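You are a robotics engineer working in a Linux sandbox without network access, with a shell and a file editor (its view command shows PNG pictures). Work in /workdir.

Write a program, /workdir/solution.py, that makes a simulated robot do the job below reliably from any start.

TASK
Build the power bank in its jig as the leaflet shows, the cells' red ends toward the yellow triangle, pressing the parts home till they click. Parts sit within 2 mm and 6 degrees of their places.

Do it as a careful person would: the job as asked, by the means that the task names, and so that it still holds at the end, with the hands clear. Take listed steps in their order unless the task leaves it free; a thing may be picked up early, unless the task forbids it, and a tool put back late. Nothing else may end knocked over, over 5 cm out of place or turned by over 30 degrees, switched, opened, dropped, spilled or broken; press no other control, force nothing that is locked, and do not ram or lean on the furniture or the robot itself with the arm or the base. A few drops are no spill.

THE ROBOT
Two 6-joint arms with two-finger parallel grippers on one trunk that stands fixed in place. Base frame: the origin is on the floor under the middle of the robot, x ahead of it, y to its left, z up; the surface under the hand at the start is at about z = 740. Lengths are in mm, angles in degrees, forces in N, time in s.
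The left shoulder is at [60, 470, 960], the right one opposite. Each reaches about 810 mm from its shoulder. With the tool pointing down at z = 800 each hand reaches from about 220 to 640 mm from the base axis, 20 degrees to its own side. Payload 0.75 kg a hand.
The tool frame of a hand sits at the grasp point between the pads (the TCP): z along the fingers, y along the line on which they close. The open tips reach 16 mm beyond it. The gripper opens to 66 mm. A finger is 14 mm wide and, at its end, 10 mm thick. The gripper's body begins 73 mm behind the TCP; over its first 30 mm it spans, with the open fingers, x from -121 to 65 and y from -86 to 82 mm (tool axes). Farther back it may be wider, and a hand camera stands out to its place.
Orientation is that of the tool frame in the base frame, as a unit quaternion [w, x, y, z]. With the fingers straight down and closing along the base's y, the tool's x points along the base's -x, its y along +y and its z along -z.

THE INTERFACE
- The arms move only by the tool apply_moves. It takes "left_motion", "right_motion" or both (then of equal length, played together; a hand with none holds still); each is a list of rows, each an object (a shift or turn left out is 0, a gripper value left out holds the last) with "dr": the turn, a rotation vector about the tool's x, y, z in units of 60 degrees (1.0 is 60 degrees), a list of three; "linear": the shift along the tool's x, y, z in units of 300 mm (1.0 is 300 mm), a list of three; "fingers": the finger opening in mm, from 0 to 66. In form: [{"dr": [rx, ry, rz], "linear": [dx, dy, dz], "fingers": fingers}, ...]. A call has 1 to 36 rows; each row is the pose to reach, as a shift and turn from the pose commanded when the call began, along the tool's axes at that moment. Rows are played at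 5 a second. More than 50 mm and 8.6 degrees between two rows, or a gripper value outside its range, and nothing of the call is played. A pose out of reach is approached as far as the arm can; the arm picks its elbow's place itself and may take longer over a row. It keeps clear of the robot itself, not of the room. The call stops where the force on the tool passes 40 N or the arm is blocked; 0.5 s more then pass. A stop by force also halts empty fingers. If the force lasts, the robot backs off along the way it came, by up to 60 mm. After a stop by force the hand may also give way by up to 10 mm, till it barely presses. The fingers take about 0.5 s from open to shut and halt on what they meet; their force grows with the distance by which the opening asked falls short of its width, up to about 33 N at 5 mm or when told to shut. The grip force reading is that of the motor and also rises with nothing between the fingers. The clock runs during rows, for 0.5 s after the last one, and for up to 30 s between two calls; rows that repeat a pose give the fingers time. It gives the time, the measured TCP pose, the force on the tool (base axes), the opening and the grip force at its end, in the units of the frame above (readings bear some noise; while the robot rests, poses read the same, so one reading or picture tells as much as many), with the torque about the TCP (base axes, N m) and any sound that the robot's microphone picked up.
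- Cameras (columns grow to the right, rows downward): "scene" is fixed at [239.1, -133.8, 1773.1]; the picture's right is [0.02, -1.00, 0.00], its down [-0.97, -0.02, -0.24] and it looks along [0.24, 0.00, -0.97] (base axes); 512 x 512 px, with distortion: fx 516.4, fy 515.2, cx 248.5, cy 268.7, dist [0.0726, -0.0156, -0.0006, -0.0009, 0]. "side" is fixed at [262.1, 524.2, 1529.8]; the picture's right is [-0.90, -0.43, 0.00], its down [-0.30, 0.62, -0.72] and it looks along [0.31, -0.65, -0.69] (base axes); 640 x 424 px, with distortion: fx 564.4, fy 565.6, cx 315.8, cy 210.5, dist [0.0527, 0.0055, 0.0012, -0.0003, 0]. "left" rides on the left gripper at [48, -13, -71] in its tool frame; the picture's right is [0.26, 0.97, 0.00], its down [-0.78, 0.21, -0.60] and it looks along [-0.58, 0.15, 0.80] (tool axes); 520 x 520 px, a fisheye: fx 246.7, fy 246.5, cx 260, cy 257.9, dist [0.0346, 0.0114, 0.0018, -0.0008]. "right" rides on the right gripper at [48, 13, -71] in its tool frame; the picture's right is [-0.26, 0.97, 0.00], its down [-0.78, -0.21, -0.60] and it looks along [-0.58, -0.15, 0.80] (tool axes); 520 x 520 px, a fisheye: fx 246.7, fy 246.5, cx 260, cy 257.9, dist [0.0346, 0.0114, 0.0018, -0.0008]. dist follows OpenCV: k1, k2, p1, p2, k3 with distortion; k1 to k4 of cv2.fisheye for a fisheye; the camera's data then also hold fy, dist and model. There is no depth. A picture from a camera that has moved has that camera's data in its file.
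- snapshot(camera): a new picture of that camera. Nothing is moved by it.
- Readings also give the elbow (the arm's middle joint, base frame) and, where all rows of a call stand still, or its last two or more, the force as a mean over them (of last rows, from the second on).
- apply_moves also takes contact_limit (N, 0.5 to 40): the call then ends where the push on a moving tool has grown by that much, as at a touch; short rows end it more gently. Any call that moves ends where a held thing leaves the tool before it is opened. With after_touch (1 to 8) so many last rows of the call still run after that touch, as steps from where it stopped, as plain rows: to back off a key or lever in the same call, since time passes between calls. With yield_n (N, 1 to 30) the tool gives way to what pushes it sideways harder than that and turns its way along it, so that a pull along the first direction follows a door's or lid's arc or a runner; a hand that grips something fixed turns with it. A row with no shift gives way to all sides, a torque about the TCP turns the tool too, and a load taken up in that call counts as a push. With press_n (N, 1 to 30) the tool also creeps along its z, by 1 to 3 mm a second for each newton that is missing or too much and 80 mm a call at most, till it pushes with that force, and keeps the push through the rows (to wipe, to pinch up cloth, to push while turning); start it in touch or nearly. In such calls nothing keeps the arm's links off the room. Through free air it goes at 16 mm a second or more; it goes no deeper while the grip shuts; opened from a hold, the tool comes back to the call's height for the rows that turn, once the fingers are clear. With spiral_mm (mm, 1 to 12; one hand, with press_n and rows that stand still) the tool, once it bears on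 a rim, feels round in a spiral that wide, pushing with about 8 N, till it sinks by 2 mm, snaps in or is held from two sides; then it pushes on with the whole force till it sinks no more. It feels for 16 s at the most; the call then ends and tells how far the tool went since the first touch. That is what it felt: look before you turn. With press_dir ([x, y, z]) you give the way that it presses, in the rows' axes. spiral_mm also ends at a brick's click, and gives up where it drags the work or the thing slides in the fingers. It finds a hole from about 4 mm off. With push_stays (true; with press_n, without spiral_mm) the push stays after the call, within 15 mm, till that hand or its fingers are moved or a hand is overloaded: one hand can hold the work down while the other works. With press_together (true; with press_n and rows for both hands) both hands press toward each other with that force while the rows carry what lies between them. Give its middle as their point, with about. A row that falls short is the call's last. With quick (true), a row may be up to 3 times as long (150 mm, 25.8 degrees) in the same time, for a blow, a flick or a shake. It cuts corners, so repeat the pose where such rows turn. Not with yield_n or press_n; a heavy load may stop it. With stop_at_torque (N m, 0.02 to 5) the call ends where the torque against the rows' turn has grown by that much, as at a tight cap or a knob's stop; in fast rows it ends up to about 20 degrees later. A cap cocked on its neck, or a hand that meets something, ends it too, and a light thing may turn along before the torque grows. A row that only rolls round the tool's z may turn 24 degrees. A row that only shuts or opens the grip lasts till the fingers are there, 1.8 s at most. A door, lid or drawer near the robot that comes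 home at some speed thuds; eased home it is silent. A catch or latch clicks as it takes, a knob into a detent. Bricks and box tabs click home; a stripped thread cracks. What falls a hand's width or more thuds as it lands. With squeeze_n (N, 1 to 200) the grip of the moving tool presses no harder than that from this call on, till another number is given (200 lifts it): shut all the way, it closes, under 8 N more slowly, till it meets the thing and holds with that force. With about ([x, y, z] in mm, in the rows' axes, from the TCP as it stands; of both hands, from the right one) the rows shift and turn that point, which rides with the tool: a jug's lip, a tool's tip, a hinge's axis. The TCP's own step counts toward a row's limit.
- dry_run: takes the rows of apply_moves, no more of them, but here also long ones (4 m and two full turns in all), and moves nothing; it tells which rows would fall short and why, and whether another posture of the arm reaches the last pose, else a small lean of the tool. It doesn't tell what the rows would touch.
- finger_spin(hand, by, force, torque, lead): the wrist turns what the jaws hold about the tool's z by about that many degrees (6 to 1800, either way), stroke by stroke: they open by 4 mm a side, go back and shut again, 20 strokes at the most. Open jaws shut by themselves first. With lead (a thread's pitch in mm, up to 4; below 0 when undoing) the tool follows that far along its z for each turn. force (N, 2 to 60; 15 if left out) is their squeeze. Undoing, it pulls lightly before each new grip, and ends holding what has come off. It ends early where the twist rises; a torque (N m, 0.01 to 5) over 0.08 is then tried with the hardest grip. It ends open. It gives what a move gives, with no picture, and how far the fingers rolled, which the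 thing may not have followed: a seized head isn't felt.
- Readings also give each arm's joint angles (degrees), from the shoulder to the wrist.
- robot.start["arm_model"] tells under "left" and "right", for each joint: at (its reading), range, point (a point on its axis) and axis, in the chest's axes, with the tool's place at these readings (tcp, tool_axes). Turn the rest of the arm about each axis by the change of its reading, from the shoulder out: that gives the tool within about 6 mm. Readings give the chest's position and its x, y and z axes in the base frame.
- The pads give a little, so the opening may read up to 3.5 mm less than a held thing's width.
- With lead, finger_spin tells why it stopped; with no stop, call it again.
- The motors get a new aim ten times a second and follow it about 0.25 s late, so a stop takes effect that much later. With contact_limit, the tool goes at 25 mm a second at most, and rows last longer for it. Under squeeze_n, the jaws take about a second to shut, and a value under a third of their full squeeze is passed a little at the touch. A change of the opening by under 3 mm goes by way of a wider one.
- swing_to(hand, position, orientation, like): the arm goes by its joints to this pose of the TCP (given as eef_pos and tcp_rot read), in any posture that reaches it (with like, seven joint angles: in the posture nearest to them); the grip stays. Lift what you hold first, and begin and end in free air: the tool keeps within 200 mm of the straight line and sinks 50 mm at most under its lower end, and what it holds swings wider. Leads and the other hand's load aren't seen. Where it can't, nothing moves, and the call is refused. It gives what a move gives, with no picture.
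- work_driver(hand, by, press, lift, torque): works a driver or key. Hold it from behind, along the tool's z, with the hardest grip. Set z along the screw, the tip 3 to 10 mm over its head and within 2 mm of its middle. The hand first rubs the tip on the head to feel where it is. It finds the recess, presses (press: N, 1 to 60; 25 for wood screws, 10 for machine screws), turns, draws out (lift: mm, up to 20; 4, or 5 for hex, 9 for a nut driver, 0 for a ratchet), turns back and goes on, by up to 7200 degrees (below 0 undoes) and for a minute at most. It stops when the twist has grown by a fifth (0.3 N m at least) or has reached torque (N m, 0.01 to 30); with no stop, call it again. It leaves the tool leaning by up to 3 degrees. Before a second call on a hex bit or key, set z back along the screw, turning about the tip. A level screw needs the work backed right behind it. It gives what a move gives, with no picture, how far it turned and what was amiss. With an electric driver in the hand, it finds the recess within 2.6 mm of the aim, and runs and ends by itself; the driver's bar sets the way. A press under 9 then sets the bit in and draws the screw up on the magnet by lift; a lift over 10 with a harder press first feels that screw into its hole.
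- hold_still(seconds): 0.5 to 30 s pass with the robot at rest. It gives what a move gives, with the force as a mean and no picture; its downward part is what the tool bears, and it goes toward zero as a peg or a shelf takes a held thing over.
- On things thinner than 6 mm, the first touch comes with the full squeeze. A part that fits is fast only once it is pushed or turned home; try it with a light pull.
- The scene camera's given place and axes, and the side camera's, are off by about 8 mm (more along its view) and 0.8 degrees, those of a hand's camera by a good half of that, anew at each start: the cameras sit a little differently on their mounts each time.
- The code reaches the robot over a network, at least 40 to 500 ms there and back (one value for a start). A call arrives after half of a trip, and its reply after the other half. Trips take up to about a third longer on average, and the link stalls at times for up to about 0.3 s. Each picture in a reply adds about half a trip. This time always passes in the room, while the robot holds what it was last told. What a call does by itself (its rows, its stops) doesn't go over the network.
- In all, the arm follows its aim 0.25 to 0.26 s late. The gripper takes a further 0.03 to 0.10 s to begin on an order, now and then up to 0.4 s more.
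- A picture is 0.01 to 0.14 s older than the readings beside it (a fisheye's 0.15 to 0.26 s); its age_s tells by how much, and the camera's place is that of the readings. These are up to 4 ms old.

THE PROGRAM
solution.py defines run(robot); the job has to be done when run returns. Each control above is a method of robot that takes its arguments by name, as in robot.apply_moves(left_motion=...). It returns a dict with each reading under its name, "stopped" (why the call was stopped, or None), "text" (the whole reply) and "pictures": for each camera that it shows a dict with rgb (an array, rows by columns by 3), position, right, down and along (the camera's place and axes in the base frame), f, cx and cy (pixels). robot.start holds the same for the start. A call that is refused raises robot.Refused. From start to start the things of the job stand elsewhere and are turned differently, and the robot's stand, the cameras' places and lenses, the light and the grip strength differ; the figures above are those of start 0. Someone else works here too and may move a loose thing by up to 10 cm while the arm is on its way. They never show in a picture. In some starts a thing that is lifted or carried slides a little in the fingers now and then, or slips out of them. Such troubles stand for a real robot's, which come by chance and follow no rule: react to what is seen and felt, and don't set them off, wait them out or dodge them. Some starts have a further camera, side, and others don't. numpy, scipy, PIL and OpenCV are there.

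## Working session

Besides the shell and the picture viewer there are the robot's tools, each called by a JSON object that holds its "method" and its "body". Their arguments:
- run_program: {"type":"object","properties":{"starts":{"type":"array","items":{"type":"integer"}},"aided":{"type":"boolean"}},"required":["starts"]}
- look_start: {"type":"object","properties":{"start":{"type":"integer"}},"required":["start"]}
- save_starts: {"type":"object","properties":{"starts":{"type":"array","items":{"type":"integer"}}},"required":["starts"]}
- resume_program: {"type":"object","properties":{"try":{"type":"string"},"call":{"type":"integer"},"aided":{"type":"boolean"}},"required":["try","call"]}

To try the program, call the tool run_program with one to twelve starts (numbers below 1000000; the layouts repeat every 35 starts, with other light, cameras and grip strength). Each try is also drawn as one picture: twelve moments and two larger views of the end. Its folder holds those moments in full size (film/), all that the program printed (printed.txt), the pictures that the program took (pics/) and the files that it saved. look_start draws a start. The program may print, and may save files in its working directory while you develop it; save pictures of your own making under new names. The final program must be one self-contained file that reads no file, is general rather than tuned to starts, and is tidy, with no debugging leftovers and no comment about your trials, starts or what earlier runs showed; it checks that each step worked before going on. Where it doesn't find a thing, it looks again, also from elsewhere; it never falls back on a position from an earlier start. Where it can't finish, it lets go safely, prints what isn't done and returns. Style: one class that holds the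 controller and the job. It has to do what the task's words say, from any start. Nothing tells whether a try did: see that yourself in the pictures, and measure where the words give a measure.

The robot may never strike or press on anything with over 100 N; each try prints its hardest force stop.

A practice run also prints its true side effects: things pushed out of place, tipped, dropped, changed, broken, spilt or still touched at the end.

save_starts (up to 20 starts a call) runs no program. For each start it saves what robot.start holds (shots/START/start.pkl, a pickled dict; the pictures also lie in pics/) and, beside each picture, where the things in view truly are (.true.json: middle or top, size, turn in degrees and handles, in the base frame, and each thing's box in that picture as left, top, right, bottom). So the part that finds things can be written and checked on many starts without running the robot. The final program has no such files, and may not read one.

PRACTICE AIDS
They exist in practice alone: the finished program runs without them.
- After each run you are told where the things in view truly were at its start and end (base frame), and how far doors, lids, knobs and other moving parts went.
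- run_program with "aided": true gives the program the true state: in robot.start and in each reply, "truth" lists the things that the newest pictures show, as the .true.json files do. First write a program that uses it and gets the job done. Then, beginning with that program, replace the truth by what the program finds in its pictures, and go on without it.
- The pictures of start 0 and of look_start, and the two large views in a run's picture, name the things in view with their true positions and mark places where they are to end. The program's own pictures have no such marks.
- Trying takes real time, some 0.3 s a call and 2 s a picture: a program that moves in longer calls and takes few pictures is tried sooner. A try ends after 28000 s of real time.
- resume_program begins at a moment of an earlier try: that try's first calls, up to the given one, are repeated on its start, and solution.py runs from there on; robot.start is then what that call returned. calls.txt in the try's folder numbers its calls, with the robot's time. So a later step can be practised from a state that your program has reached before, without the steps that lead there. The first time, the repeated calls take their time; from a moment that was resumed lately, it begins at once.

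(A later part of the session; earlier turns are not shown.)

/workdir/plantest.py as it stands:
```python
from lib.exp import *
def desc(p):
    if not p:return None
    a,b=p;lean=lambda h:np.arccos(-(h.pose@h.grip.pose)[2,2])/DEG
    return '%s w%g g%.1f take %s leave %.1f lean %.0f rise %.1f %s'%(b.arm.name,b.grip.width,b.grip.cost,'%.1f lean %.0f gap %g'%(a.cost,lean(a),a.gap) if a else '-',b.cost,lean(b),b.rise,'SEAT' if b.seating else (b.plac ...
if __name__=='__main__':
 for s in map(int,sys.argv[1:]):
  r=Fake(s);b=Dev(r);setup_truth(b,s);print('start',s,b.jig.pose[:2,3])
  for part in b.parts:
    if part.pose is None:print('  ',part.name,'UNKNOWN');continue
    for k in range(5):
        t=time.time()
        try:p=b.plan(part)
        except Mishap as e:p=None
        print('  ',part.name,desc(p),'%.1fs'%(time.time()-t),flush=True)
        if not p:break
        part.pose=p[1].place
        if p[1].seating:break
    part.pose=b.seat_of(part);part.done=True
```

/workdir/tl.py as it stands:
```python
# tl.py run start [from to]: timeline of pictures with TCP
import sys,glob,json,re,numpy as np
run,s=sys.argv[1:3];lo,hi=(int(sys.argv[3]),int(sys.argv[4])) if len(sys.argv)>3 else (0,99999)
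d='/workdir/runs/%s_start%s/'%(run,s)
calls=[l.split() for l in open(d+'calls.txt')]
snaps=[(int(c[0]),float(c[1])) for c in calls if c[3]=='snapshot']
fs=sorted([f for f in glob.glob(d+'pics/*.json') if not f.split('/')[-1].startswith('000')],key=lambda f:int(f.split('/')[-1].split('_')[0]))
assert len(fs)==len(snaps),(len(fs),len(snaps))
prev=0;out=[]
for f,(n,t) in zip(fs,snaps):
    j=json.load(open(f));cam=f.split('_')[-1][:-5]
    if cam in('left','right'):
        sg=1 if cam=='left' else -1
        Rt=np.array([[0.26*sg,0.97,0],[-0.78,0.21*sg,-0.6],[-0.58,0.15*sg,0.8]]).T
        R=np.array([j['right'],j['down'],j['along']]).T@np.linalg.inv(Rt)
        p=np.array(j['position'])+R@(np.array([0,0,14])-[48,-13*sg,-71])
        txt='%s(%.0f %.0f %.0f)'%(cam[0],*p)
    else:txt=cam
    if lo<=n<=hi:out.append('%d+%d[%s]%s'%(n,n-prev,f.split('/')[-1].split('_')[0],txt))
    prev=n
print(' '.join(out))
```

```bash
cd /workdir; sed -n 165,186p runs/038_start13/log.txt | cut -c1-170; echo; sed -n 202,232p runs/035_start17/log.txt | cut -c1-170; echo; sed -n 308,328p runs/035_start19/log.txt | cut -c1-170; echo; sed -n 336,354p runs/041_start5/log.txt | cut -c1-170; echo; cat runs/037_start17/log.txt | cut -c1-170 | head -60; echo; sed -n 233,256p runs/038_start7/log.txt | cut -c1-170
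```

```text
 346  1018   held 0.75 262 gap 19.4 [ 0.18 -0.05 -0.64 -0.01  0.54 -0.05]  (476.6 -122.0 774.7 h-0.7 up1.00) TRUE(478 -117 776 h0 t1) #63
 348  1023   held 0.78 263 gap 19.4 [ 0.14  0.05 -0.3  -0.04  0.06  0.13]  (295.8 54.6 795.8 h-1.0 up1.00) TRUE(296 58 795 h0 t1) #64
 348  1023   asm 0.68 843 jig [-0.07  0.15  1.17  0.37  0.35 -0.14] shell in jig [-0.37  0.04 -0.15]
 350  1025   held 0.79 263 gap 19.4 [ 0.08  0.03 -0.2  -0.04 -0.18  0.04]  (295.3 54.1 783.5 h-1.0 up1.00) TRUE(295 57 783 h0 t0) #65
 350  1025   asm 0.63 896 jig [-0.17  0.31  1.09  0.4   0.2  -0.03] shell in jig [-0.37 -0.04 -0.2 ]
      [352]  snap, pop
 352  1034   settle 2 [-0.09 -0.41 -0.59]
 352  1034   release (295.2 53.8 779.1 h-1.2 up1.00) seat (295.0 54.1 774.9 h-1.0 up1.00) gap 19.4 [-10.6 -27.2   1.5]
 355  1039 DONE indicator TRUE(295 57 776 h0 t0) clicks 5
 355  1039 MEND 1
 355  1039  lift indicator
 360  1056   asm 0.62 1315 jig [ 0.11 -0.43  0.39  0.    0.2  -0.03] shell in jig [-0.26 -0.04 -0.2 ]
 363  1069   settle 3 [-0.4  -0.3   0.11]
 374  1097   settle 1 [-0.56  0.05 -0.19]
 376  1101   push left 2.6666666666666665 [-0.28  0.57 -0.01] [-0.5  1.   6.4]
 377  1103   push left 5.333333333333333 [-0.28  0.77 -0.23] [-1.8  1.4  9.9]
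 378  1105   push left 8.0 [-0.28  0.54 -0.45] [ 0.3 -0.1 13.9]
 379  1107   push left 10.666666666666666 [-0.1   0.31 -0.56] [ 6.2 -8.8 18.5]
 380  1109   push left 13.333333333333332 [-0.2   0.51 -0.56] [ 6.  -8.8 20.3]
 381  1111   push left 16.0 [ 0.05  0.58 -0.75] [  7.8 -12.1  22.7]
 382  1113  pressed indicator -0.8  TRUE(295 57 774 h-1 t0)
 382  1113  lift indicator

 405  1213   held 0.50 21 gap 7.8 [ 0.16  0.03  0.1  -0.01 -0.12 -0.01]  (348.4 -14.0 787.8 h-0.2 up1.00) TRUE(345 -11 788 h-117 t3) #83
 405  1213   asm 0.59 519 jig [-0.27  0.07  0.39  0.18  0.63  0.07] shell in jig [-0.28 -0.21 -0.08]
 409  1228   settle 4 [0.67 0.4  0.07]
 411  1234   push right 4 [-0.37 -0.72 -1.3 ] [4.4 5.3 6.8]
      [412]  snap, pop
 412  1236   push right 8 [-0.27 -0.87 -3.49] [ 6.7  9.4 11.3]
 413  1238   push right 12 [-0.54 -0.69 -4.17] [-3.  -4.3 16.5]
 414  1240   push right 16 [-0.42 -0.57 -4.35] [ 8.3 11.4 21.9]
      [416]  pop
 416  1246 RECOVER the button does not go in
 418  1248  plan button right w9 g0.0 take - leave 0.1 lean 1 rise 0.0 SEAT 0.3s
 421  1258   held 0.59 19 gap 7.8 [-0.8  -0.04 -0.26  0.01 -0.57  0.01]  (348.3 -14.3 801.1 h179.4 up1.00) TRUE(345 -11 802 h64 t1) #84
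 421  1258   asm 0.69 1232 jig [-0.5  -0.42  1.56 -0.08  0.33  0.07] shell in jig [-0.24 -0.19 -0.02]
 423  1261   held 0.52 21 gap 7.8 [-0.1  -0.02 -0.05 -0.01  0.05  0.  ]  (349.0 -15.3 787.0 h179.5 up1.00) TRUE(346 -12 788 h64 t1) #85
 423  1261   asm 0.69 1114 jig [-0.69 -0.17  1.31  0.16  0.51  0.09] shell in jig [-0.19 -0.16  0.02]
 424  1266   settle 1 [ 0.23 -0.07  0.15]
      [426]  snap
 426  1272   push right 4 [-0.44 -0.16 -1.72] [5.5 8.3 9.2]
      [427]  snap
 427  1274   push right 8 [-0.57  0.1  -2.63] [-4.8 -6.1 11.6]
 428  1276   release (347.8 -15.2 775.6 h-179.9 up1.00) seat (348.2 -15.5 778.1 h-0.3 up1.00) gap 7.8 [-2.  -3.8  6.4]
      [429]  pop
 432  1282   asm 0.66 1405 jig [-0.17  0.32  0.55 -0.69  0.06  0.02] shell in jig [-0.19 -0.14 -0.1 ]
 432  1282   refit button 0.42 37 [ 0.32  0.12 -0.25  0.17  0.07  0.01] (349.0 -14.5 777.8 h-0.4 up1.00) TRUE(346 -11 777 h61 t0) #86
 432  1282   locate button at [349. -14.] 0.43 m8 (349.0 -14.5 777.9 h-0.4 up1.00) TRUE(346 -11 777 h61 t0) #87 2.8s
 434  1294   settle 1 [ 0.27 -0.42 -0.02]
 436  1299   push right 4 [-0.11  0.19 -0.44] [-3.8 -5.2  6.8]
 437  1301   push right 8 [-0.27  0.31 -1.12] [ 7.9 11.  13.2]
 438  1304   push right 12 [-0.48  0.29 -1.02] [-2.  -1.9 15.1]
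 439  1306   push right 16 [-0.46  0.32 -1.31] [-0.2  0.3 19.9]
 440  1308   push right 20 [-0.43  0.29 -1.19] [11.3 18.  26.6]

 912  2600   settle 3 [ 0.04 -0.16 -0.39]
 914  2604   push left 4 [-0.33 -0.47 -0.42] [ 3.9 -6.   8.6]
 915  2606   push left 8 [-0.36 -0.34 -1.21] [ 0.6 -0.8 13.1]
 916  2608   push left 12 [-0.26 -0.53 -1.61] [-2.4  1.1 20.2]
      [917]  snap
 917  2610   push left 16 [ 0.19 -0.85 -2.13] [ 3.8 -5.1 26.8]
      [918]  pop
 919  2614 RECOVER the button does not go in
 921  2616  plan button left w9 g0.0 take - leave 7.7 lean 23 rise 0.0 SEAT 1.5s
 926  2633   held 0.65 28 gap 8.0 [-0.32  0.04  0.2  -0.11 -3.3   0.11]  (298.5 88.9 798.4 h60.5 up1.00) TRUE(296 86 800 h123 t3) #135
 926  2633   asm 0.72 1156 jig [-0.12  0.42  0.43  0.51  0.1   0.09] shell in jig [-0.39  0.12 -0.06]
 928  2636   held 0.36 23 gap 8.0 [ 0.08 -0.02  0.03  0.02  0.09 -0.02]  (297.6 89.3 784.2 h60.5 up1.00) TRUE(295 87 786 h123 t6) #136
 928  2636   asm 0.73 883 jig [-0.19  0.33  0.19  0.49 -0.01  0.07] shell in jig [-0.36  0.13 -0.04]
 931  2647   settle 3 [-0.61  0.27  0.18]
 933  2652   push left 4 [ 0.45 -0.68  1.46] [ 0.3 -1.1  8.9]
 934  2654   push left 8 [-0.59  0.45 -0.95] [ 1.6 -1.  10.6]
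      [935]  snap
 935  2656   push left 12 [-0.29 -0.18 -2.96] [-0.1  0.3 15.4]
 936  2657   release (296.9 89.1 773.3 h59.7 up1.00) seat (297.4 89.4 776.3 h0.4 up1.00) gap 7.6 [-1.2  0.2  7.7]
 939  2663 DONE button TRUE(296 88 777 h130 t0)
 939  2663 STEP 8 torch panel cpu 289 mem 229

 699  1887   asm 0.74 980 jig [-0.03 -0.07  0.13 -0.34  0.21  0.07] shell in jig [-0.63  0.18 -0.02]
 700  1891   settle 1 [ 0.12 -0.19  0.01]
 702  1895   push left 2.1666666666666665 [0.24 0.24 0.44] [-0.3  0.3  7.5]
 703  1897   push left 4.333333333333333 [0.14 0.34 0.14] [ 4.4 -5.2 10. ]
      [704]  snap
 704  1899   push left 6.5 [ 0.47  0.52 -0.75] [ 4.4 -3.8  9.5]
 704  1899   release (300.1 188.5 775.9 h90.1 up1.00) seat (299.6 188.1 776.7 h0.3 up1.00) gap 7.9 [ 4.4 -3.8  9.5]
      [705]  pop
 707  1905 DONE button  clicks 6
 707  1905 MEND 1
 709  1910   settle 1 [ 0.36  0.03 -0.53]
 711  1914   push left 2.1666666666666665 [-1.1   0.26 -0.43] [ 0.9 -1.3  6.5]
 712  1916   push left 4.333333333333333 [-0.22  1.04 -1.03] [ 1.8 -3.5 10.2]
      [713]  snap
 713  1918   push left 6.5 [-0.22  0.93 -1.03] [-1.7  2.1 12.5]
 714  1920  pressed button -1.0 clicked 
 714  1920 MENDED given_up 0
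 714  1920 STEP 8 torch panel cpu 353 mem 302
 714  1920  plan torch panel right w6 g0.0 take 0.0 lean 0 gap 22 leave 0.0 lean 0 rise 0.0 (array([326., -40., 754.]), 0, 'up1.0')  0.7s

 432     0 heard pop
 435  1269 truth [('lower she', 415.0, 0.0, 767.0, 0), ('lithium c', 392.0, 11.0, 771.0, 133), ('lithium c', 460.0, -11.0, 771.0, 27), ('lithium c', 392.0, -11.0, 771.0, 
 440  1287   settle 4 [-0.08 -0.12 -0.14]
 442  1291   push right 4 [-1.24 -1.77  0.6 ] [-4.9 -7.5  4.5]
 443  1293   push right 8 [-1.3  -1.09  0.2 ] [-1.  -1.1 13.9]
 444  1296   push right 12 [-1.28 -0.64 -0.  ] [ 1.3  2.1 17.2]
 445  1298   push right 16 [-1.22 -0.61  0.01] [-1.6 -1.3 19.4]
 446  1300   push right 20 [-1.3  -0.56 -0.09] [-3.7 -6.5 21.5]
 447  1302   push right 24 [-1.33 -0.64 -0.17] [14.9 22.4 28.9]
      [448] stopped in row 3 (right hand): the force on the tool passed its limit at 40 N (the readings are from after the stop); the commanded pose is now the measured o
 448  1304 mishap the right arm was stopped: stopped in row 3 (right hand): the force on the tool passed its limit at 40 N (the readings are from after the stop); the com
 448  1304 RECOVER the right arm was stopped: stopped in row 3 (right hand): the force on the tool passed its limit at 40 N (the readings are from after the stop); the co
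 453  1318   settle 1 [-0.    0.3   0.95]
 455  1323   push right 4 [-3.1  -4.3   0.53] [-5.3 -6.2  3.2]
 456  1325   push right 8 [-3.29 -3.1  -0.57] [10.6 12.6 15.4]
 457  1327   push right 12 [-3.32 -2.91 -0.55] [-7.1 -8.5 15.6]
 458  1329   push right 16 [-3.41 -2.97 -0.63] [ 8.6 10.  20.4]
 459  1332   push right 20 [-3.47 -3.41 -0.71] [ 2.3  3.1 21.7]
 460  1334   push right 24 [-3.48 -4.39 -0.81] [12.3 14.8 27.1]
      [461] stopped in row 4 (right hand): the force on the tool passed its limit at 40 N (the readings are from after the stop); the commanded pose is now the measured o
 461  1336 mishap the right arm was stopped: stopped in row 4 (right hand): the force on the tool passed its limit at 40 N (the readings are from after the stop); the com
 461  1336 RECOVER the right arm was stopped: stopped in row 4 (right hand): the force on the tool passed its limit at 40 N (the readings are from after the stop); the co
 466  1348   settle 2 [-0.04 -0.13 -0.11]
 468  1353   push right 4 [-1.54 -1.89  0.51] [-12.3 -17.4   2.5]
 469  1355   push right 8 [-1.34 -1.29  0.1 ] [ 8.7 10.2 16.4]
 470  1357   push right 12 [-1.21 -0.97  0.01] [ 3.7  4.6 19.4]
 471  1360   push right 16 [-1.27 -1.07 -0.07] [ 3.3  5.1 22.3]
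 472  1362   push right 20 [-1.26 -1.12 -0.06] [12. 15. 26.]
 473  1364   push right 24 [-1.34 -1.2  -0.15] [ 2.   3.7 27.7]
      [474] stopped in row 5 (right hand): the force on the tool passed its limit at 40 N (the readings are from after the stop); the commanded pose is now the measured o
 474  1366 mishap the right arm was stopped: stopped in row 5 (right hand): the force on the tool passed its limit at 40 N (the readings are from after the stop); the com
 474  1366 RECOVER the right arm was stopped: stopped in row 5 (right hand): the force on the tool passed its limit at 40 N (the readings are from after the stop); the co
 479  1379   settle 2 [ 0.3  -0.46  0.66]
 481  1384   push right 4 [-3.04 -2.69  0.11] [-7.3 -8.5  2.6]
 482  1386   push right 8 [-2.77 -1.71 -0.47] [ 6.2  7.4 13.7]
 483  1388   push right 12 [-2.85 -1.38 -0.47] [ 2.   4.4 17. ]
 484  1390   push right 16 [-2.94 -1.48 -0.5 ] [ 3.7  3.2 19.6]
 485  1392   push right 20 [-2.98 -1.79 -0.66] [14.3 15.8 23.9]
 486  1395   push right 24 [-3.09 -2.17 -0.65] [11.2 13.4 25.5]
      [487] stopped in row 4 (right hand): the force on the tool passed its limit at 40 N (the readings are from after the stop); the commanded pose is now the measured o
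 487  1396 mishap the right arm was stopped: stopped in row 4 (right hand): the force on the tool passed its limit at 40 N (the readings are from after the stop); the com
 487  1396 RECOVER the right arm was stopped: stopped in row 4 (right hand): the force on the tool passed its limit at 40 N (the readings are from after the stop); the co
 492  1411   settle 2 [0.24 0.4  0.66]
 494  1415   push right 4 [0.05 0.   0.54] [6.8 7.9 9.2]
 495  1418   push right 8 [-0.08 -0.07  0.58] [-0.4 -1.2 12. ]
 496  1420   push right 12 [-0.25 -0.35  0.4 ] [10.  14.5 17.4]
 497  1422   push right 16 [-0.52 -0.56  0.42] [ 2.9  3.2 19.8]
 498  1424   push right 20 [-0.71 -0.67  0.33] [ 6.7 10.1 24.4]
 499  1427 PRESS 6 indicator 0.3314580744373643 0
 503  1440   settle 3 [ 0.13 -0.08  0.13]
 505  1445   push right 4 [-0.59 -0.19  0.3 ] [5.8 7.9 8.2]
 506  1447   push right 8 [-0.48 -0.44  0.01] [-0.6 -1.2 11.2]
 507  1449   push right 12 [-0.42 -0.41 -0.36] [ 8.6 13.1 18.2]
 508  1451   push right 16 [-0.58 -0.41 -0.14] [ 3.6  3.7 19.1]
 509  1453   push right 20 [-0.56 -0.57 -0.32] [ 7.2 11.7 24.5]
 510  1456 PRESS 7 button -0.32309870198787394 0
 511  1456 truth [('lower she', 414.0, 0.0, 767.0, 0), ('lithium c', 391.0, 11.0, 771.0, 126), ('lithium c', 460.0, -12.0, 771.0, 20), ('lithium c', 391.0, -11.0, 771.0, 
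 511  1456 PULL 7 button 4.730342037337466e-08
 516  1475   refit button 0.43 38 [-1.15 -1.49 -0.05  0.   -0.01  0.02] (347.5 -16.5 776.2 h-0.3 up1.00) TRUE(345 -13 777 h60 t0) #86
 516  1475   locate button at [347. -17.] 0.50 m9 (345.5 -17.0 776.6 h-89.4 up0.00) TRUE(345 -13 777 h60 t0) #87 3.9s

 484  1291 INJECT pop
 487  1299   settle 2 [ 0.35 -0.42  0.22]
 489  1303   push left 3.75 [-0.06 -0.13  0.73] [-2.2  4.6  8.4]
 490  1305   push left 7.5 [-0.21 -0.04  0.53] [ 1.5 -4.4 12.5]
      [491]  pop
 491  1307   push left 11.25 [-0.22  0.02 -0.17] [ 1.9 -3.6 15.9]
 492  1309  pressed button -0.2  TRUE(295 88 777 h143 t0)
 492  1309 MEND 1
 492  1309  lift button
 495  1317   asm 0.70 676 jig [-0.24  0.01  1.25 -0.23 -0.1  -0.05] shell in jig [-0.63 -0.09 -0.  ]
 500  1336   settle 5 [ 0.4  -0.19  0.34]
 511  1363   settle 2 [-0.32  0.69 -0.05]
 513  1367   push left 2.6666666666666665 [-0.2  -0.2   0.45] [ 2.4 -4.8  7.4]
 514  1369   push left 5.333333333333333 [-0.44  0.24 -0.44] [-2.6  3.9  7.9]
 515  1370   push left 8.0 [-0.45  0.34 -0.64] [-2.4  2.3 14.6]
 516  1372   push left 10.666666666666666 [ 0.08 -0.35 -0.85] [ 3.2 -7.5 19.3]
 517  1374   push left 13.333333333333332 [-0.06 -0.13 -0.85] [ 0.  -0.9 17.2]
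 518  1376   push left 16.0 [-0.07 -0.18 -0.95] [ 5.2 -9.6 23.8]
 519  1378  pressed indicator -1.0  TRUE(295 107 774 h0 t0)
 523  1390   settle 3 [-0.69 -0.2   0.99]
 525  1394   push left 2.1666666666666665 [-1.06  0.34 -0.4 ] [ 1.9 -3.   4.7]
 526  1396   push left 4.333333333333333 [-0.67  0.19 -1.4 ] [ 0.2 -1.6  8.2]
 527  1398   push left 6.5 [-0.62 -0.63 -2.02] [ 2.8 -7.1 13.7]
 528  1400   push left 8.666666666666666 [-0.37 -0.63 -2.32] [  6.  -11.3  17.1]
```

```bash
cd /workdir; grep -h "pressed button" runs/03[89]*/log.txt runs/04[01]*/log.txt | awk '{print $5,$6}' | tr '\n' ';'; echo; for f in runs/039*/log.txt runs/04[01]*/log.txt; do awk -v f=$f '/pressed button/{print f, last, $5, $6; last=""} /push/{last=$5" F"$NF} /pressed/{last=""}' $f; done | cut -c6-80 | head -60; sed -n 1,75p runs/036_start26/log.txt | cut -c1-150 | tail -45
```

```text
-0.4 clicked;-1.1 clicked;1.1 TRUE(295;1.0 TRUE(294;-0.5 clicked;0.7 clicked;-0.4 clicked;-2.6 clicked;-1.9 clicked;-2.2 clicked;0.8 TRUE(295;1.2 TRUE(295;-0.1 clicked;-0.2 TRUE(295;-2.2 TRUE(296;-2.0 TRUE(296;0.9 TRUE(295;0.4 TRUE(295;-0.1 clicked;-2.1 clicked;0.8 clicked;-0.1 clicked;-0.7 clicked;-0.1 clicked;-2.4 clicked;-1.9 clicked;-1.8 clicked;-0.8 clicked;-2.5 clicked;-1.7 clicked;-1.3 clicked;-2.5 clicked;0.2 clicked;-0.8 clicked;-0.5 clicked;-2.5 clicked;-1.6 clicked;-0.2 clicked;-1.8 clicked;-1.0 clicked;
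039_start14/log.txt 4.333333333333333 F] 0.8 clicked
039_start16/log.txt 4.333333333333333 F11.7] -0.1 clicked
039_start20/log.txt 8.666666666666666 F9.8] -0.7 clicked
039_start22/log.txt 6.5 F11.2] -0.1 clicked
039_start28/log.txt 2.1666666666666665 F9.1] -2.4 clicked
039_start29/log.txt 13.0 F] -1.9 clicked
039_start30/log.txt 4.333333333333333 F8.2] -1.8 clicked
039_start32/log.txt 4.333333333333333 F8.7] -0.8 clicked
039_start34/log.txt 4.333333333333333 F6.7] -2.5 clicked
040_start37/log.txt 8.666666666666666 F14.2] -1.7 clicked
040_start40/log.txt 6.5 F16.5] -1.3 clicked
040_start41/log.txt 8.666666666666666 F14.3] -2.5 clicked
040_start42/log.txt 10.833333333333332 F16.5] 0.2 clicked
040_start46/log.txt 10.833333333333332 F17.3] -0.8 clicked
040_start48/log.txt 4.333333333333333 F5.8] -0.5 clicked
040_start53/log.txt 4.333333333333333 F9.2] -2.5 clicked
040_start61/log.txt 8.666666666666666 F13.1] -1.6 clicked
040_start66/log.txt 2.1666666666666665 F8.7] -0.2 clicked
041_start19/log.txt 10.833333333333332 F17.8] -1.8 clicked
041_start5/log.txt 6.5 F12.5] -1.0 clicked
 632  1841   settle 2 [0.46 0.36 1.04]
 634  1846   push left 4 [-1.33  1.32  1.74] [-1.   1.1  3.9]
 635  1848   push left 8 [-1.9   1.43  0.33] [-5.6  4.9 12.1]
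 636  1850   push left 12 [-1.67  1.17  0.04] [-7.4  6.  18. ]
 637  1852   push left 16 [-1.51  1.22 -0.09] [ 3.3 -3.7 23. ]
 638  1854   push left 20 [-1.54  1.25 -0.2 ] [ 3.9 -2.9 26.7]
 639  1857   push left 24 [-1.15  1.39 -0.34] [ 7.9 -6.8 33.1]
 640  1859   push left 28 [-1.24  1.52 -0.36] [ 4.7 -3.6 33. ]
 641  1862 PRESS 4 cell -0.35790859496705707 0
 643  1870   settle 1 [ 0.3  -0.25  1.08]
 645  1875   push left 4 [-1.34  1.09  0.11] [-2.6  2.3  4.2]
 646  1877   push left 8 [-0.96  1.   -0.31] [ 1.4 -3.  14.9]
 647  1879   push left 12 [-0.94  1.06 -0.41] [ 3.5 -6.2 18.2]
 648  1881   push left 16 [-1.17  0.66 -0.63] [-1.7  0.3 20.3]
      [649]  pop
 649  1883   push left 20 [-0.99  1.06 -1.15] [ 6.6 -7.9 24.7]
 650  1886 PRESS 6 indicator -1.1493612406922011 -1
 654  1898   settle 3 [ 0.37 -0.83  0.25]
 656  1903   push left 4 [-0.46 -0.02 -0.46] [-2.3  2.7  7. ]
 657  1905   push left 8 [-0.35 -0.02 -0.76] [-1.3 -0.6 11. ]
 658  1907   push left 12 [ 0.02 -0.29 -1.56] [ 4.  -7.  16.8]
 659  1910   push left 16 [-0.15  0.46 -1.14] [-3.1  2.8 16.5]
 660  1912   push left 20 [-0.11  0.15 -1.2 ] [ 0.4 -2.4 24.7]
 661  1914 PRESS 7 button -1.1986944251922296 0
 663  1921   settle 1 [-0.35 -0.57  0.29]
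 665  1926   push left 4 [ 0.54 -0.25  1.04] [ 3.4 -1.8  7.7]
 666  1928   push left 8 [ 0.75 -0.12  0.86] [ 8.1 -6.4 12.8]
 667  1930   push left 12 [ 0.65 -0.1   0.88] [-4.5  2.7 12.7]
 668  1932   push left 16 [ 0.72 -0.04  0.71] [ 5.  -3.7 17.8]
 669  1934   push left 20 [0.75 0.04 0.61] [ 6.6 -5.  21.2]
 670  1937 PRESS 8 torch panel 0.6062378517492562 0
 673  1948   settle 2 [ 0.51  0.31 -0.14]
 675  1952   push left 4 [-1.05  1.29 -0.86] [0.1 0.6 4.9]
 676  1954   push left 8 [-2.28  3.01 -5.27] [ 2.4 -2.6  5.9]
 677  1956   push left 12 [-2.89  3.68 -9.45] [-2.1 -0.3 10.4]
 678  1959 PRESS 9 port panel -9.449392689500769 0
 679  1959 truth [('lower she', 365.0, 201.0, 767.0, 0), ('lithium c', 410.0, 189.0, 771.0, 18), ('lithium c', 342.0, 212.0, 771.0, 36), ('lithium c',
 679  1959 PULL 9 port panel 3.4425424026410334
 682  1969   refit port panel 0.35 142 [-3.41 -2.    0.07  0.    0.01  0.15] (275.9 198.3 770.8 h0.7 up1.00) TRUE(224 201 743 h0 t90) #112
 682  1969   locate port panel at [276. 198.] 0.36 m12 (275.9 198.3 771.1 h0.9 up1.00) TRUE(224 201 743 h0 t90) #113 5.6s
 684  1978   refit port panel 0.24 319 [-0.43 -0.46 -0.13 -0.    0.    0.2 ] (275.9 198.3 770.8 h0.7 up1.00) TRUE(224 201 743 h0 t90) #114
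 684  1978   locate port panel at [276. 198.] 0.24 m-15 (276.0 199.6 769.4 h1.1 up1.00) TRUE(224 201 743 h0 t90) #115 6.1s
 684  1978 mishap the port panel is not where it was
 684  1978 RECOVER the port panel is not where it was
 686  1987 PULL 8 torch panel 3.446350626591083
```

```bash
cd /workdir; ./py tl.py 042 87 735 900; cat runs/042_start87/printed.txt | tail -5; cat lib/trace.py | head -120
```

```text
736+5[797]r(378 -189 781) 739+3[800]r(412 -5 799) 741+2[802]r(414 -2 796) 745+4[806]r(413 -3 782) 750+5[811]r(414 -3 800) 752+2[813]r(415 -2 796) 756+4[817]r(413 -3 778) 760+4[821]r(413 -6 805) 777+17[838]l(399 13 803) 780+3[842]l(431 7 812) 796+16[858]r(426 -5 808) 799+3[861]r(399 -2 814) 811+12[873]r(400 3 808) 814+3[876]r(425 -10 812) 819+5[882]l(396 9 813) 821+2[884]l(397 6 792) 828+7[891]l(393 10 786) 830+2[893]l(395 10 789) 832+2[895]l(395 8 786) 836+4[899]l(396 8 777) 840+4[903]l(394 8 801) 852+12[915]l(401 0 806) 855+3[918]l(430 17 808) 868+13[931]l(404 15 809) 871+3[935]l(427 4 808) 887+16[951]r(401 -10 813) 890+3[954]r(425 6 812) 892+2[956]r(414 -6 808) 894+2[958]r(416 -2 797)
Stopped: the upper shell is not built in: the upper shell does not go in.
Not built in: upper shell, window.
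# traced builder for development runs: everything goes to log.txt
from lib.dev import *
import lib.dev as D, traceback, resource
from plantest import desc
LOG=open('log.txt','w',buffering=1)
_fit=D.fit
def spy_fit(views,group,others,handle,sigma,*a,**k):
    f=_fit(views,group,others,handle,sigma,*a,**k);f.views,f.group,f.others=views,group,others;D.LAST=f;D.ALL=getattr(D,"ALL",[])[-20:]+[f];return f
D.fit=spy_fit
class Quiet(Spy):
    clock=0;cap=3200
    def __getattr__(s,k):
        f=getattr(s.r,k)
        def g(**kw):
            if s.clock>s.cap:raise TimeoutError('cap')
            r=f(**kw);s.n+=1;s.last=r;s.clock=r.get('clock',s.clock)
            if r.get('truth') is not None:s.truth=r['truth']
            if r.get('stopped') or r.get('heard'):print('      [%d] %s %s'%(s.n,r.get('stopped') or '',r.get('heard') or ''),file=LOG)
            return r
        return g
def pose_txt(p):return 'None' if p is None else '(%.1f %.1f %.1f h%.1f up%.2f)'%(*p[:3,3],heading(p),p[2,2])
class Traced(PowerBankBuilder):
    shots=0;keep=True
    def log(s,*a):print('%4d %5.0f'%(s.robot.n,s.robot.clock),*a,file=LOG)
    def picture(s,views,part,pose,tag):
        Traced.shots+=1
        try:
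            ims=[draw(v,[body(part.model,pose)],s.scenery(part),n=300) for v in views[-2:]]
            cv2.imwrite('f%03d_%s.jpg'%(Traced.shots,tag),np.hstack(ims))
        except Exception as e:s.log('draw',e)
        return '#%d'%Traced.shots
    def true(s,part):
        T=[t for t in (true_things(s.robot) or []) if t['name']==TRUE_NAME.get(part.name,part.name)] if s.robot.truth else []
        p=part.pose if part.pose is not None else part.last_seen
        if not T:return ''
        t=min(T,key=lambda t:np.linalg.norm(t['centre']-p[:3,3])) if p is not None else T[0]
        return 'TRUE(%g %g %g h%g t%g)'%(*t['centre'],(t['yaw']+270)%360-180,t['tilt'])
    def snapshot(s,arm):
        v=super().snapshot(arm)
        if s.keep:p=s.robot.last['pictures'][arm.name];s.save('snap%04d'%s.robot.n,dict(arm=arm.name,pic=dict(p,rgb=cv2.imencode('.png',p['rgb'])[1])))
        return v
    def save(s,tag,extra=None):
        ix=lambda p:None if p is None else [i for i,q in enumerate(s.parts) if q is p][0]
        pickle.dump(dict(clicks=(s.clicks,s.given_up),extra=extra,n=s.robot.n,shots=Traced.shots,state=s.state,cov=s.covariance,jig=s.jig.pose,tray=s.tray.pose,obstacles=s.obstacles,first=s.first_tones if tag.startswith("step") else {},step=dict(vars(s.step),tried=[(a.name,p) for a,p in s.step.tried]),
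          arms=[dict(vars(a),held=ix(a.held)) for a in s.arms],parts=[{k:v for k,v in vars(p).items() if k not in('kind','model')} for p in s.parts]),open('ck_%s.pkl'%tag,'wb'))
    def load(s,path):
        d=pickle.load(open(path,'rb'));s.robot.n=d['n'];Traced.shots=d['shots'];s.state,s.covariance=d['state'],d['cov'];s.jig.pose,s.tray.pose=d['jig'],d['tray']
        s.obstacles,s.calibrated,s.first_tones=d['obstacles'],True,d.get('first',{});vars(s.step).update(d.get('step',{}));s.step.tried=[(getattr(s,a),p) for a,p in s.step.tried]
        for o in s.obstacles:o.model.points=np.vstack(o.model.solids)
        s.parts=[Record(**{'doubtful':False,'home':None,**p},kind=KINDS[p['name']],model=KINDS[p['name']].model) for p in d['parts']]
        s.clicks,s.given_up=d.get('clicks',(sum(p.done for p in s.parts if p.kind.press),0))
        for a,v in zip(s.arms,d['arms']):vars(a).update(v);a.held=None if v['held'] is None else s.parts[v['held']]
        return d['extra']
    def overview(s,camera='scene'):
        v=super().overview(camera);s.log('overview',camera)
        if s.keep:s.save('over%04d'%s.robot.n,s.robot.last['pictures'][camera])
        return v
    def calibrate(s,arm,*a):r=super().calibrate(arm,*a);s.log('calibrate',arm.name,r,s.state[arm.slots]);return r
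    def map_obstacles(s,v):super().map_obstacles(v);s.log('obstacles',pose_txt(s.jig.pose),pose_txt(s.tray.pose),*['%s-%s'%(o.model.low[:2].round(),o.model.high[:2].round()) for o in s.obstacles])
    def locate(s,part,views,place):
        t=time.process_time();r=super().locate(part,views,place);keep=part.pose;part.pose=r.pose
        s.log('  locate',part.name,'at',place[:2,3].round(),'%.2f m%.0f'%(r.score,r.merit),pose_txt(r.pose),s.true(part),s.picture(views,part,r.pose,'loc') if r.pose is not None else '','%.1fs'%(time.process_time()-t));part.pose=keep;return r
    def refit(s,part,views,*a,**k):
        r=super().refit(part,views,*a,**k);f=D.LAST
        s.log('  refit',part.name,'%.2f %d'%(r,f.count),six(twist(f.step)),pose_txt(part.pose),s.true(part),s.picture(views,part,f.motion@f.group[0].pose,'fit'));return r
    def is_caught(s,arm,low):
        r=super().is_caught(arm,low);p=arm.held;s.log('  caught' if r else '  in',six(inverse(s.seat_of(p))@p.pose),'%.1f'%apart(p.kind,p.pose,s.seat_of(p))[1],'low %.1f'%low,'nudge',s.step.nudge,arm.force);return r
    def refit_held(s,arm,view,**k):
        part=arm.held;before=part.in_hand;D.ALL=[];r=super().refit_held(arm,view,**k);f=D.ALL[0];c=shift(*part.grip.touch)
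        s.log('  held','(%.2f)'%max(g.score for g in D.ALL),'%.2f %d'%(f.score,f.count),'gap %.1f'%arm.gap,six(inverse(c)@part.in_hand@inverse(before)@c),'SLID'*int(r),pose_txt(part.pose),s.true(part),s.picture([view],part,part.pose,'held'));return r
    def refit_assembly(s,view,point):
        a=s.seat_of(s.parts[0]),s.parts[0].pose;super().refit_assembly(view,point);f=D.LAST
        s.log('  asm','%.2f %d'%(f.score,f.count),'jig',six(inverse(a[0])@s.seat_of(s.parts[0])),'shell in jig',six(inverse(s.seat_of(s.parts[0]))@s.parts[0].pose)[[0,1,5]] if s.parts[0].done else '')
    def settle(s,arm,pose,point,*a,**k):
        n=s.robot.n;r=super().settle(arm,pose,point,*a,**k);s.log('  settle',s.robot.n-n,s.miss(arm,pose,point));return r
    def plan(s,part):
        t=time.process_time();r=super().plan(part);s.log(' plan',part.name,desc(r),'DARING'*s.step.daring,'%.1fs'%(time.process_time()-t));return r
    def push(s,arm,pose,point,force):super().push(arm,pose,point,force);s.log('  push',arm.name,force,s.miss(arm,pose,point),arm.force)
    def wiggle(s,arm,pose,point,*a):
        m=s.miss(arm,pose,point);super().wiggle(arm,pose,point,*a);s.log('  wiggle',m,'->',s.miss(arm,pose,point),arm.force)
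    def ground_error(s,arm,tool):n=s.robot.n;r=super().ground_error(arm,tool);s.log('  ground %.2f calls %d'%(r,s.robot.n-n));return r
    def mend(s):
        k=s.loose
        if k>0:s.log('MEND',k)
        super().mend()
        if k>0:s.log('MENDED given_up',s.given_up)
    def lift_a_little(s,part):s.log(' lift',part.name);super().lift_a_little(part)
    def press(s,part):r=super().press(part);s.log(' pressed',part.name,'%.1f'%r,'clicked'*int(s.clicked),s.true(part));return r
    def turn_over(s,part):super().turn_over(part);s.log(' turn_over')
    def release(s,arm,gap):
        if arm.held:s.log('  release',pose_txt(s.hand(arm)@arm.held.in_hand),'seat',pose_txt(s.seat_of(arm.held)),'gap %.1f'%arm.gap,arm.force)
        super().release(arm,gap)
    def best_drag(s,part):
        t=time.process_time();r=super().best_drag(part);s.log(' drag %.1f'%r.cost,*((r.arm.name,r.course,r.pose[:3,3],'lean %.0f'%(np.arccos(-r.pose[2,2])/DEG)) if np.isfinite(r.cost) else ()),'%.1fs'%(time.process_time()-t));return r
    def turning_hold(s,part):r=super().turning_hold(part);s.log(' turning',r.cost);return r
    def put_aside(s,arm):s.log(' put_aside');super().put_aside(arm)
    def recover(s):
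        e=sys.exc_info()[1];s.log('RECOVER',e);super().recover()
    def build_in(s,part):
        if part.done:return
        i=[q is part for q in s.parts].index(True);s.save('step%02d'%i);s.log('STEP',i,part.name,'cpu %.0f mem %d'%(time.process_time(),resource.getrusage(0).ru_maxrss/1024))
        super().build_in(part);s.log('DONE',part.name,s.true(part),'clicks',s.clicks)
def go(robot,cls=Traced,resume=None):
    robot=Quiet(robot);b=cls(robot)
    if resume:
        b.load(resume);b.note(robot.start)
        b.prepare=lambda:[b.synchronise(a) for a in b.arms]
        if 'step' in resume:
            ts=b.take_stock
            def once():b.take_stock=ts
            b.take_stock=once
    try:b.run()
    except Exception:traceback.print_exc(file=LOG);print('CRASH',traceback.format_exc()[-400:])
    b.log('END cpu %.0f'%time.process_time())
```

```bash
cd /workdir; cat src/j_plan.py; sed -n 1,202p src/g_search.py | grep -n "def " 
```

```text
    # ---------------------------------------------------------------- planning

    def relief_around(self, part):
        """Height maps of what is around a part, with room above delicate parts and the ground as high as it lies.

        A daring step leaves the hand hardly any room.
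        """
        bodies = self.scenery(part) + [body(other.model, shift(z=2.3) @ other.pose) for other in self.parts
                                       if other.done and other.kind.delicate and other is not part]
        relief, points = relief_of(bodies), apply(part.pose, skin(part.model.corners, 4))
        if points[:, 2].min() < TABLE + 12 and overlap(relief[:1], points)[0] < -1.5:
            relief = relief_of(bodies + [body(MAT, shift(*part.pose[:2, 3], points[:, 2].min()))])
        return relief[:3] + [relief[0] - 5] if self.step.daring else relief

    def strain(self, arm, tools):
        """What tool poses cost for their lean; endless where the arm cannot work."""
        layout, tools = tools.shape[:-2], tools.reshape(-1, 4, 4)
        lean = np.arccos(np.clip(-tools[:, 2, 2], -1, 1)) / DEG
        clear = ((tools[:, 2] @ HAND_ENDS.T).min(1) > TABLE + 4) & (tools[:, 0, 3] > TRUNK_FRONT + 18)
        chosen = np.flatnonzero((lean < 52) & clear)
        farther = tools[chosen]
        farther[:, :2, 3] += (1 if self.step.daring else 7) * unit(farther[:, :2, 3] - arm.shoulder[:2])
        joints = self.solve(arm, farther)
        usable = within_reach(joints) & self.reaches(arm, shift(z=40) @ tools[chosen])
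        costs = np.full(len(tools), np.inf)
        costs[chosen[usable]] = ((lean[chosen] / 12) ** 2 + np.maximum(np.abs(joints[:, 5]) - 140, 0) / 10)[usable]
        return costs.reshape(layout)

    def doubt(self, arm, tool):
        """What a tool pose costs for being like those that have been tried in this step already."""
        gaps = [np.abs(pose - tool)[:3] / (0.5, 0.5, 0.5, 12) for other, pose in self.step.tried if other is arm]
        return sum(4 / (1 + (gap ** 2).sum()) for gap in gaps)

    def hold(self, arm, grip, poses, strains, relief, rest=None):
        """The cheapest way to have a part in a grip: which of its twin poses, the opening and the height.

        In its seat, where it will lie at rest above its pose, the part may be let go from higher up.
        """
        seating = rest is not None
        best = Record(cost=np.inf)
        for index in np.argsort(strains):
            if strains[index] >= best.cost:
                break
            tool = poses[index] @ grip.pose
            bulk, shut = hand_overlap(relief, tool), finger_overlap(relief, tool, grip.width)
            burden = strains[index] + self.doubt(arm, tool)
            for play, cost in ((10, 0), (6, 0.3), (2.5, 0.8)) if seating else ((16, 0), (9, 0.7), (4, 2.5)):
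                gap = min(grip.width + play, grip.widest)
                depths = np.maximum(finger_overlap(relief, tool, gap), shut)
                if seating:
                    rise = max(depths[0] + 0.3, bulk, 0)
                    cost += burden + 0.4 * rise + 1.5 * max(rise - rest - 3.5, 0) if rise < 15 else np.inf
                else:
                    rise = 0
                    cost += burden + np.clip(depths + 0.3, 0, 1) @ (12, 3, 1) if bulk < 0 else np.inf
                    cost += np.inf if depths[0] > 1.5 else 0
                if cost < best.cost:
                    best = Record(cost=cost, arm=arm, grip=grip, pose=poses[index], gap=gap, rise=rise, seating=seating)
        return best

    def free_spots(self, part, relief, stances):
        """Poses in which a part can be set down: on level ground between the arms, or a shell on its stand."""
        heights, model = relief[2][::4, ::4], part.model
        x, y = CORNER[:, None, None] + 4 * GRAIN * np.indices(heights.shape)
        room = sum(cv2.distanceTransform((np.abs(heights - level) < 0.3).astype(np.uint8), cv2.DIST_L2, 5)
                   for level in (TABLE, TABLE + 5)) * 4 * GRAIN
        room = np.minimum(room, x - self.tray.pose[0, 3] + TRAY.high[0])
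        beyond = np.max([np.hypot(x - arm.shoulder[0], y - arm.shoulder[1]) for arm in self.arms], 0) - 575
        cost = np.where(room > 7, (np.maximum(beyond, 0) / 40) ** 2 + np.maximum(25 - room, 0) / 6, np.inf)
        foot, spots = surface(model, 2.5), []
        if model is LOWER_SHELL or model is UPPER_SHELL:
            stands = [self.tray.pose @ stand_of(part.name) @ turn(z=yaw) for yaw in (0, 180)]
            spots += [pose for pose in stands if overlap(relief[:1], apply(pose, foot))[0] < 0.5]
        for index in range(14):
            cell = np.unravel_index(cost.argmin(), cost.shape)
            cost[np.hypot(x - x[cell], y - y[cell]) < (16 if index < 8 else 70)] = np.inf
            for stance, yaw in product(stances, range(0, 360, 30)):
                pose = standing(model, shift(x[cell], y[cell]) @ turn(z=yaw) @ stance, heights[cell])
                points = apply(pose, foot)
                if height_at(relief[2], points).max() - 0.3 < heights[cell] < height_at(relief[0], points).min() + 0.3:
                    spots.append(pose)
        return spots

    def route(self, part, spots, relief):
        """The cost and the first two holds of the cheapest way to a part's seat, by way of any of some spots.

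        The costs of taking the part at each place, and of leaving it there, begin as bounds
        and are worked out only where the cheapest route leads. The longer that takes, the more
        a known step is preferred. Spots near the table's edge cost more.
        """
        sort, holder = part.kind, self.holder(part)
        choice = sort.grips + [part.grip] * bool(holder)
        ways, places = list(product(self.arms, choice)), [part.pose, self.seat_of(part)] + spots
        tilts = [standing(part.model, turn(y=tilt), part.model.low[2]) for tilt in (sort.tilt, -sort.tilt) if tilt]
        twins, upright = np.vstack([sort.twins] + [sort.twins @ tilt for tilt in tilts]), len(sort.twins)
        tools = twins @ np.array([grip.pose for grip in choice])[:, None]
        strains = np.array([np.vstack([self.strain(arm, place @ tools) for arm in self.arms]) for place in places])
        strains[1] *= 2
        strains[2:] += np.reshape([max(self.tray.pose[0, 3] - 85 - spot[0, 3], 0) / 25 for spot in spots], (-1, 1, 1))
        strains[..., upright:] += 6
        strains[:2, :, upright:] = np.inf
        shares = np.array([grip.cost / 2 for _, grip in ways])
        costs = np.array([strains[..., :upright].min(2), strains.min(2)]) + shares
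        costs[0, 1] = costs[1, 0] = np.inf
        holds, unknown = {}, np.ones(costs.shape)
        if holder:
            way = (1 + (holder is self.right)) * len(choice) - 1
            costs[0, 0], holds[0, 0, way] = np.where(np.arange(len(ways)) == way, 0, np.inf), None
            unknown[0, 0, way] = 0
        for count in range(1500):
            total, steps = cheapest_route(*(costs + unknown * max(count - 60, 0) / 30))
            fresh = [step for step in steps if step not in holds]
            if not fresh:
                return Record(cost=total, holds=[holds[step] for step in steps[:2]],
                              least=costs[0, 0].min() + costs[1, 1].min() + DETOUR_COST)
            for leaving, place, way in fresh:
                burdens = strains[place, way, :len(twins) if leaving else upright]
                hold = self.hold(*ways[way], places[place] @ twins, burdens, relief, sort.rest if place == 1 else None)
                hold.place, unknown[leaving, place, way] = places[place], 0
                holds[leaving, place, way], costs[leaving, place, way] = hold, hold.cost + shares[way]
        return Record(cost=np.inf, holds=[], least=np.inf)

    def plan(self, part):
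        """The holds at both ends of a part's next move: to its seat, or to a spot from which it is seated better."""
        relief = self.relief_around(part)
        if not self.holder(part) and np.isinf(self.easiest_hold(part, part.pose, relief).cost):
            return []
        best = self.route(part, [], relief)
        if not best.cost < best.least + DETOUR_COST:
            toppled = part.pose[2, 2] < 0.7 and len(part.kind.stances) > 2
            spots = self.free_spots(part, relief, part.kind.stances if toppled else part.kind.stances[:1])
            best = min(best, self.route(part, spots, relief), key=lambda route: route.cost)
        return best.holds

    def turning_hold(self, part):
        """A hold askew across a part that cannot be taken as it lies; closing the fingers turns it."""
        model, relief, best = part.model, self.relief_around(part), Record(cost=np.inf)
        along = lengthwise(model, part.pose)
        extent = np.ptp(apply(inverse(along) @ part.pose, model.corners), axis=0)
        for skew, place in product((25, -25, 40, -40, 55, -55), (0, 0.25, -0.25)):
            width = extent[1] / np.cos(skew * DEG) + 14 * np.tan(abs(skew) * DEG)
            if width > 61:
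                continue
            for grip in grips(width, skew, (place * extent[0], 0, 0), min(extent[2] / 3.6, 5), corner=1):
                grip.pose = inverse(part.pose) @ along @ grip.pose
                for arm in self.arms:
                    hold = self.hold(arm, grip, part.pose[None], self.strain(arm, part.pose @ grip.pose[None]), relief)
                    hold.cost, hold.skew = hold.cost + abs(skew) / 20 + 8 * abs(place), skew
                    best = min(best, hold, key=lambda option: option.cost)
        return best

    def best_drag(self, part):
        """The best way to drag a part under the fingertips: off what it lies against, or nearer to the arms."""
        model, relief, best = part.model, self.relief_around(part), Record(cost=np.inf)
        along, tops = lengthwise(model, part.pose), relief_of([body(model, part.pose)])[0]
        core = apply(part.pose, np.clip(surface(model, 2), model.low + 1.5, model.high - 1.5))
        half, rolls = np.ptp(apply(inverse(along), core), axis=0) / 2, model is CELL
        places = np.array([(0, 0), (0.5, 0), (-0.5, 0), (1, 0), (-1, 0)] + [(0, 1), (0, -1)] * (not rolls)) * half[:2]
        for angle in (90, 270) if rolls else range(0, 360, 45):
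            course = 20 * (along @ turn(z=angle))[:3, 0]
            moved = shift(*course * (0.5 if rolls else 0.8))
            if overlap(relief[:1], apply(moved, core))[0] > max(overlap(relief[:1], core)[0] + 0.5, 0):
                continue
            ways = []
            for place in places:
                point = apply(along, (*place, 0))
                point[2] = height_at(tops, point)
                point = apply(inverse(along), point - rolls * course / 4)
                ways += [way for yaw in range(0, 180, 30) for way in grips(
                    0, yaw, point, 0, 5 * np.linalg.norm(place / half[:2]), 1, (0, 20, 30, 40, 46, 51))]
            drag, distance = self.fingertip(ways, along, relief, course), np.hypot(*((moved @ along)[:2, 3] - MIDDLE))
            drag.cost += min(self.easiest_hold(part, moved @ part.pose, relief).cost, 60) + distance / 20
            best = min(best, drag, key=lambda option: option.cost)
        return best

    def easiest_hold(self, part, pose, relief):
        """The cheapest way to take a part in a pose."""
        poses, best = pose @ part.kind.twins, Record(cost=np.inf)
        for arm, grip in product(self.arms, part.kind.grips):
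            if grip.cost < best.cost:
                hold = self.hold(arm, grip, poses, self.strain(arm, poses @ grip.pose), relief)
                hold.cost += grip.cost
                best = min(best, hold, key=lambda option: option.cost)
        return best

    def choose_among_equals(self, part):
        """Lets a step use that one of the loose parts of its kind which is easiest to take."""
        equals = [one for one in self.parts if one.kind is part.kind and not one.done and one.pose is not None]
        if len(equals) > 1:
            other = min(equals, key=lambda one: self.easiest_hold(one, one.pose, self.relief_around(one)).cost)
            part.pose, other.pose = other.pose, part.pose
            part.last_seen, other.last_seen = other.last_seen, part.last_seen

    def fingertip(self, ways, pose, relief, course=np.zeros(3)):
        """Of some ways to touch a part in a pose with shut fingers and go on by a course, the best one and its arm."""
        tools, best = pose @ [way.pose for way in ways], Record(cost=np.inf)
        for arm in self.arms:
            costs = np.maximum(self.strain(arm, tools), self.strain(arm, shift(*course) @ tools)) + 2 * arm.parked
            costs += np.abs(self.solve(arm, tools)[:, 5] - arm.joints[5]) / 200 + [way.cost for way in ways]
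            for index in np.argsort(costs):
                if costs[index] >= best.cost:
                    break
                ends = tools[index], shift(*course) @ tools[index]
                depths = np.max([finger_overlap(relief, tool, 0) for tool in ends], 0)
                cost = costs[index] + np.clip(depths + 0.3, 0, 1) @ (60, 12, 2) + self.doubt(arm, ends[0])
                cost += 1000 * any(hand_overlap(relief, tool) > 0 for tool in ends)
                if cost < best.cost:
                    best = Record(cost=cost, arm=arm, pose=ends[0], touch=ways[index].touch, course=course)
        return best
3:def level_grid(pose, length, width, grain):
9:def rendered(bodies, origin, grid):
15:def spot_fixture(view, bodies):
30:def unhidden(view):
40:def rough_fit(view, bodies):
52:    def likeness(step):
69:def plan_view(view, scenery, grid):
71:    def showing(*models):
88:def evidence(plan, colour):
97:def regions(mask, closing, area):
105:def prism(corners, bottom, top):
109:def obstacles_in(plan):
111:    def corners_of(contour):
135:def candidates(plan, sort, count):
159:def red_end_first(views, pose):
173:def placings(plan, sort, margin):
```

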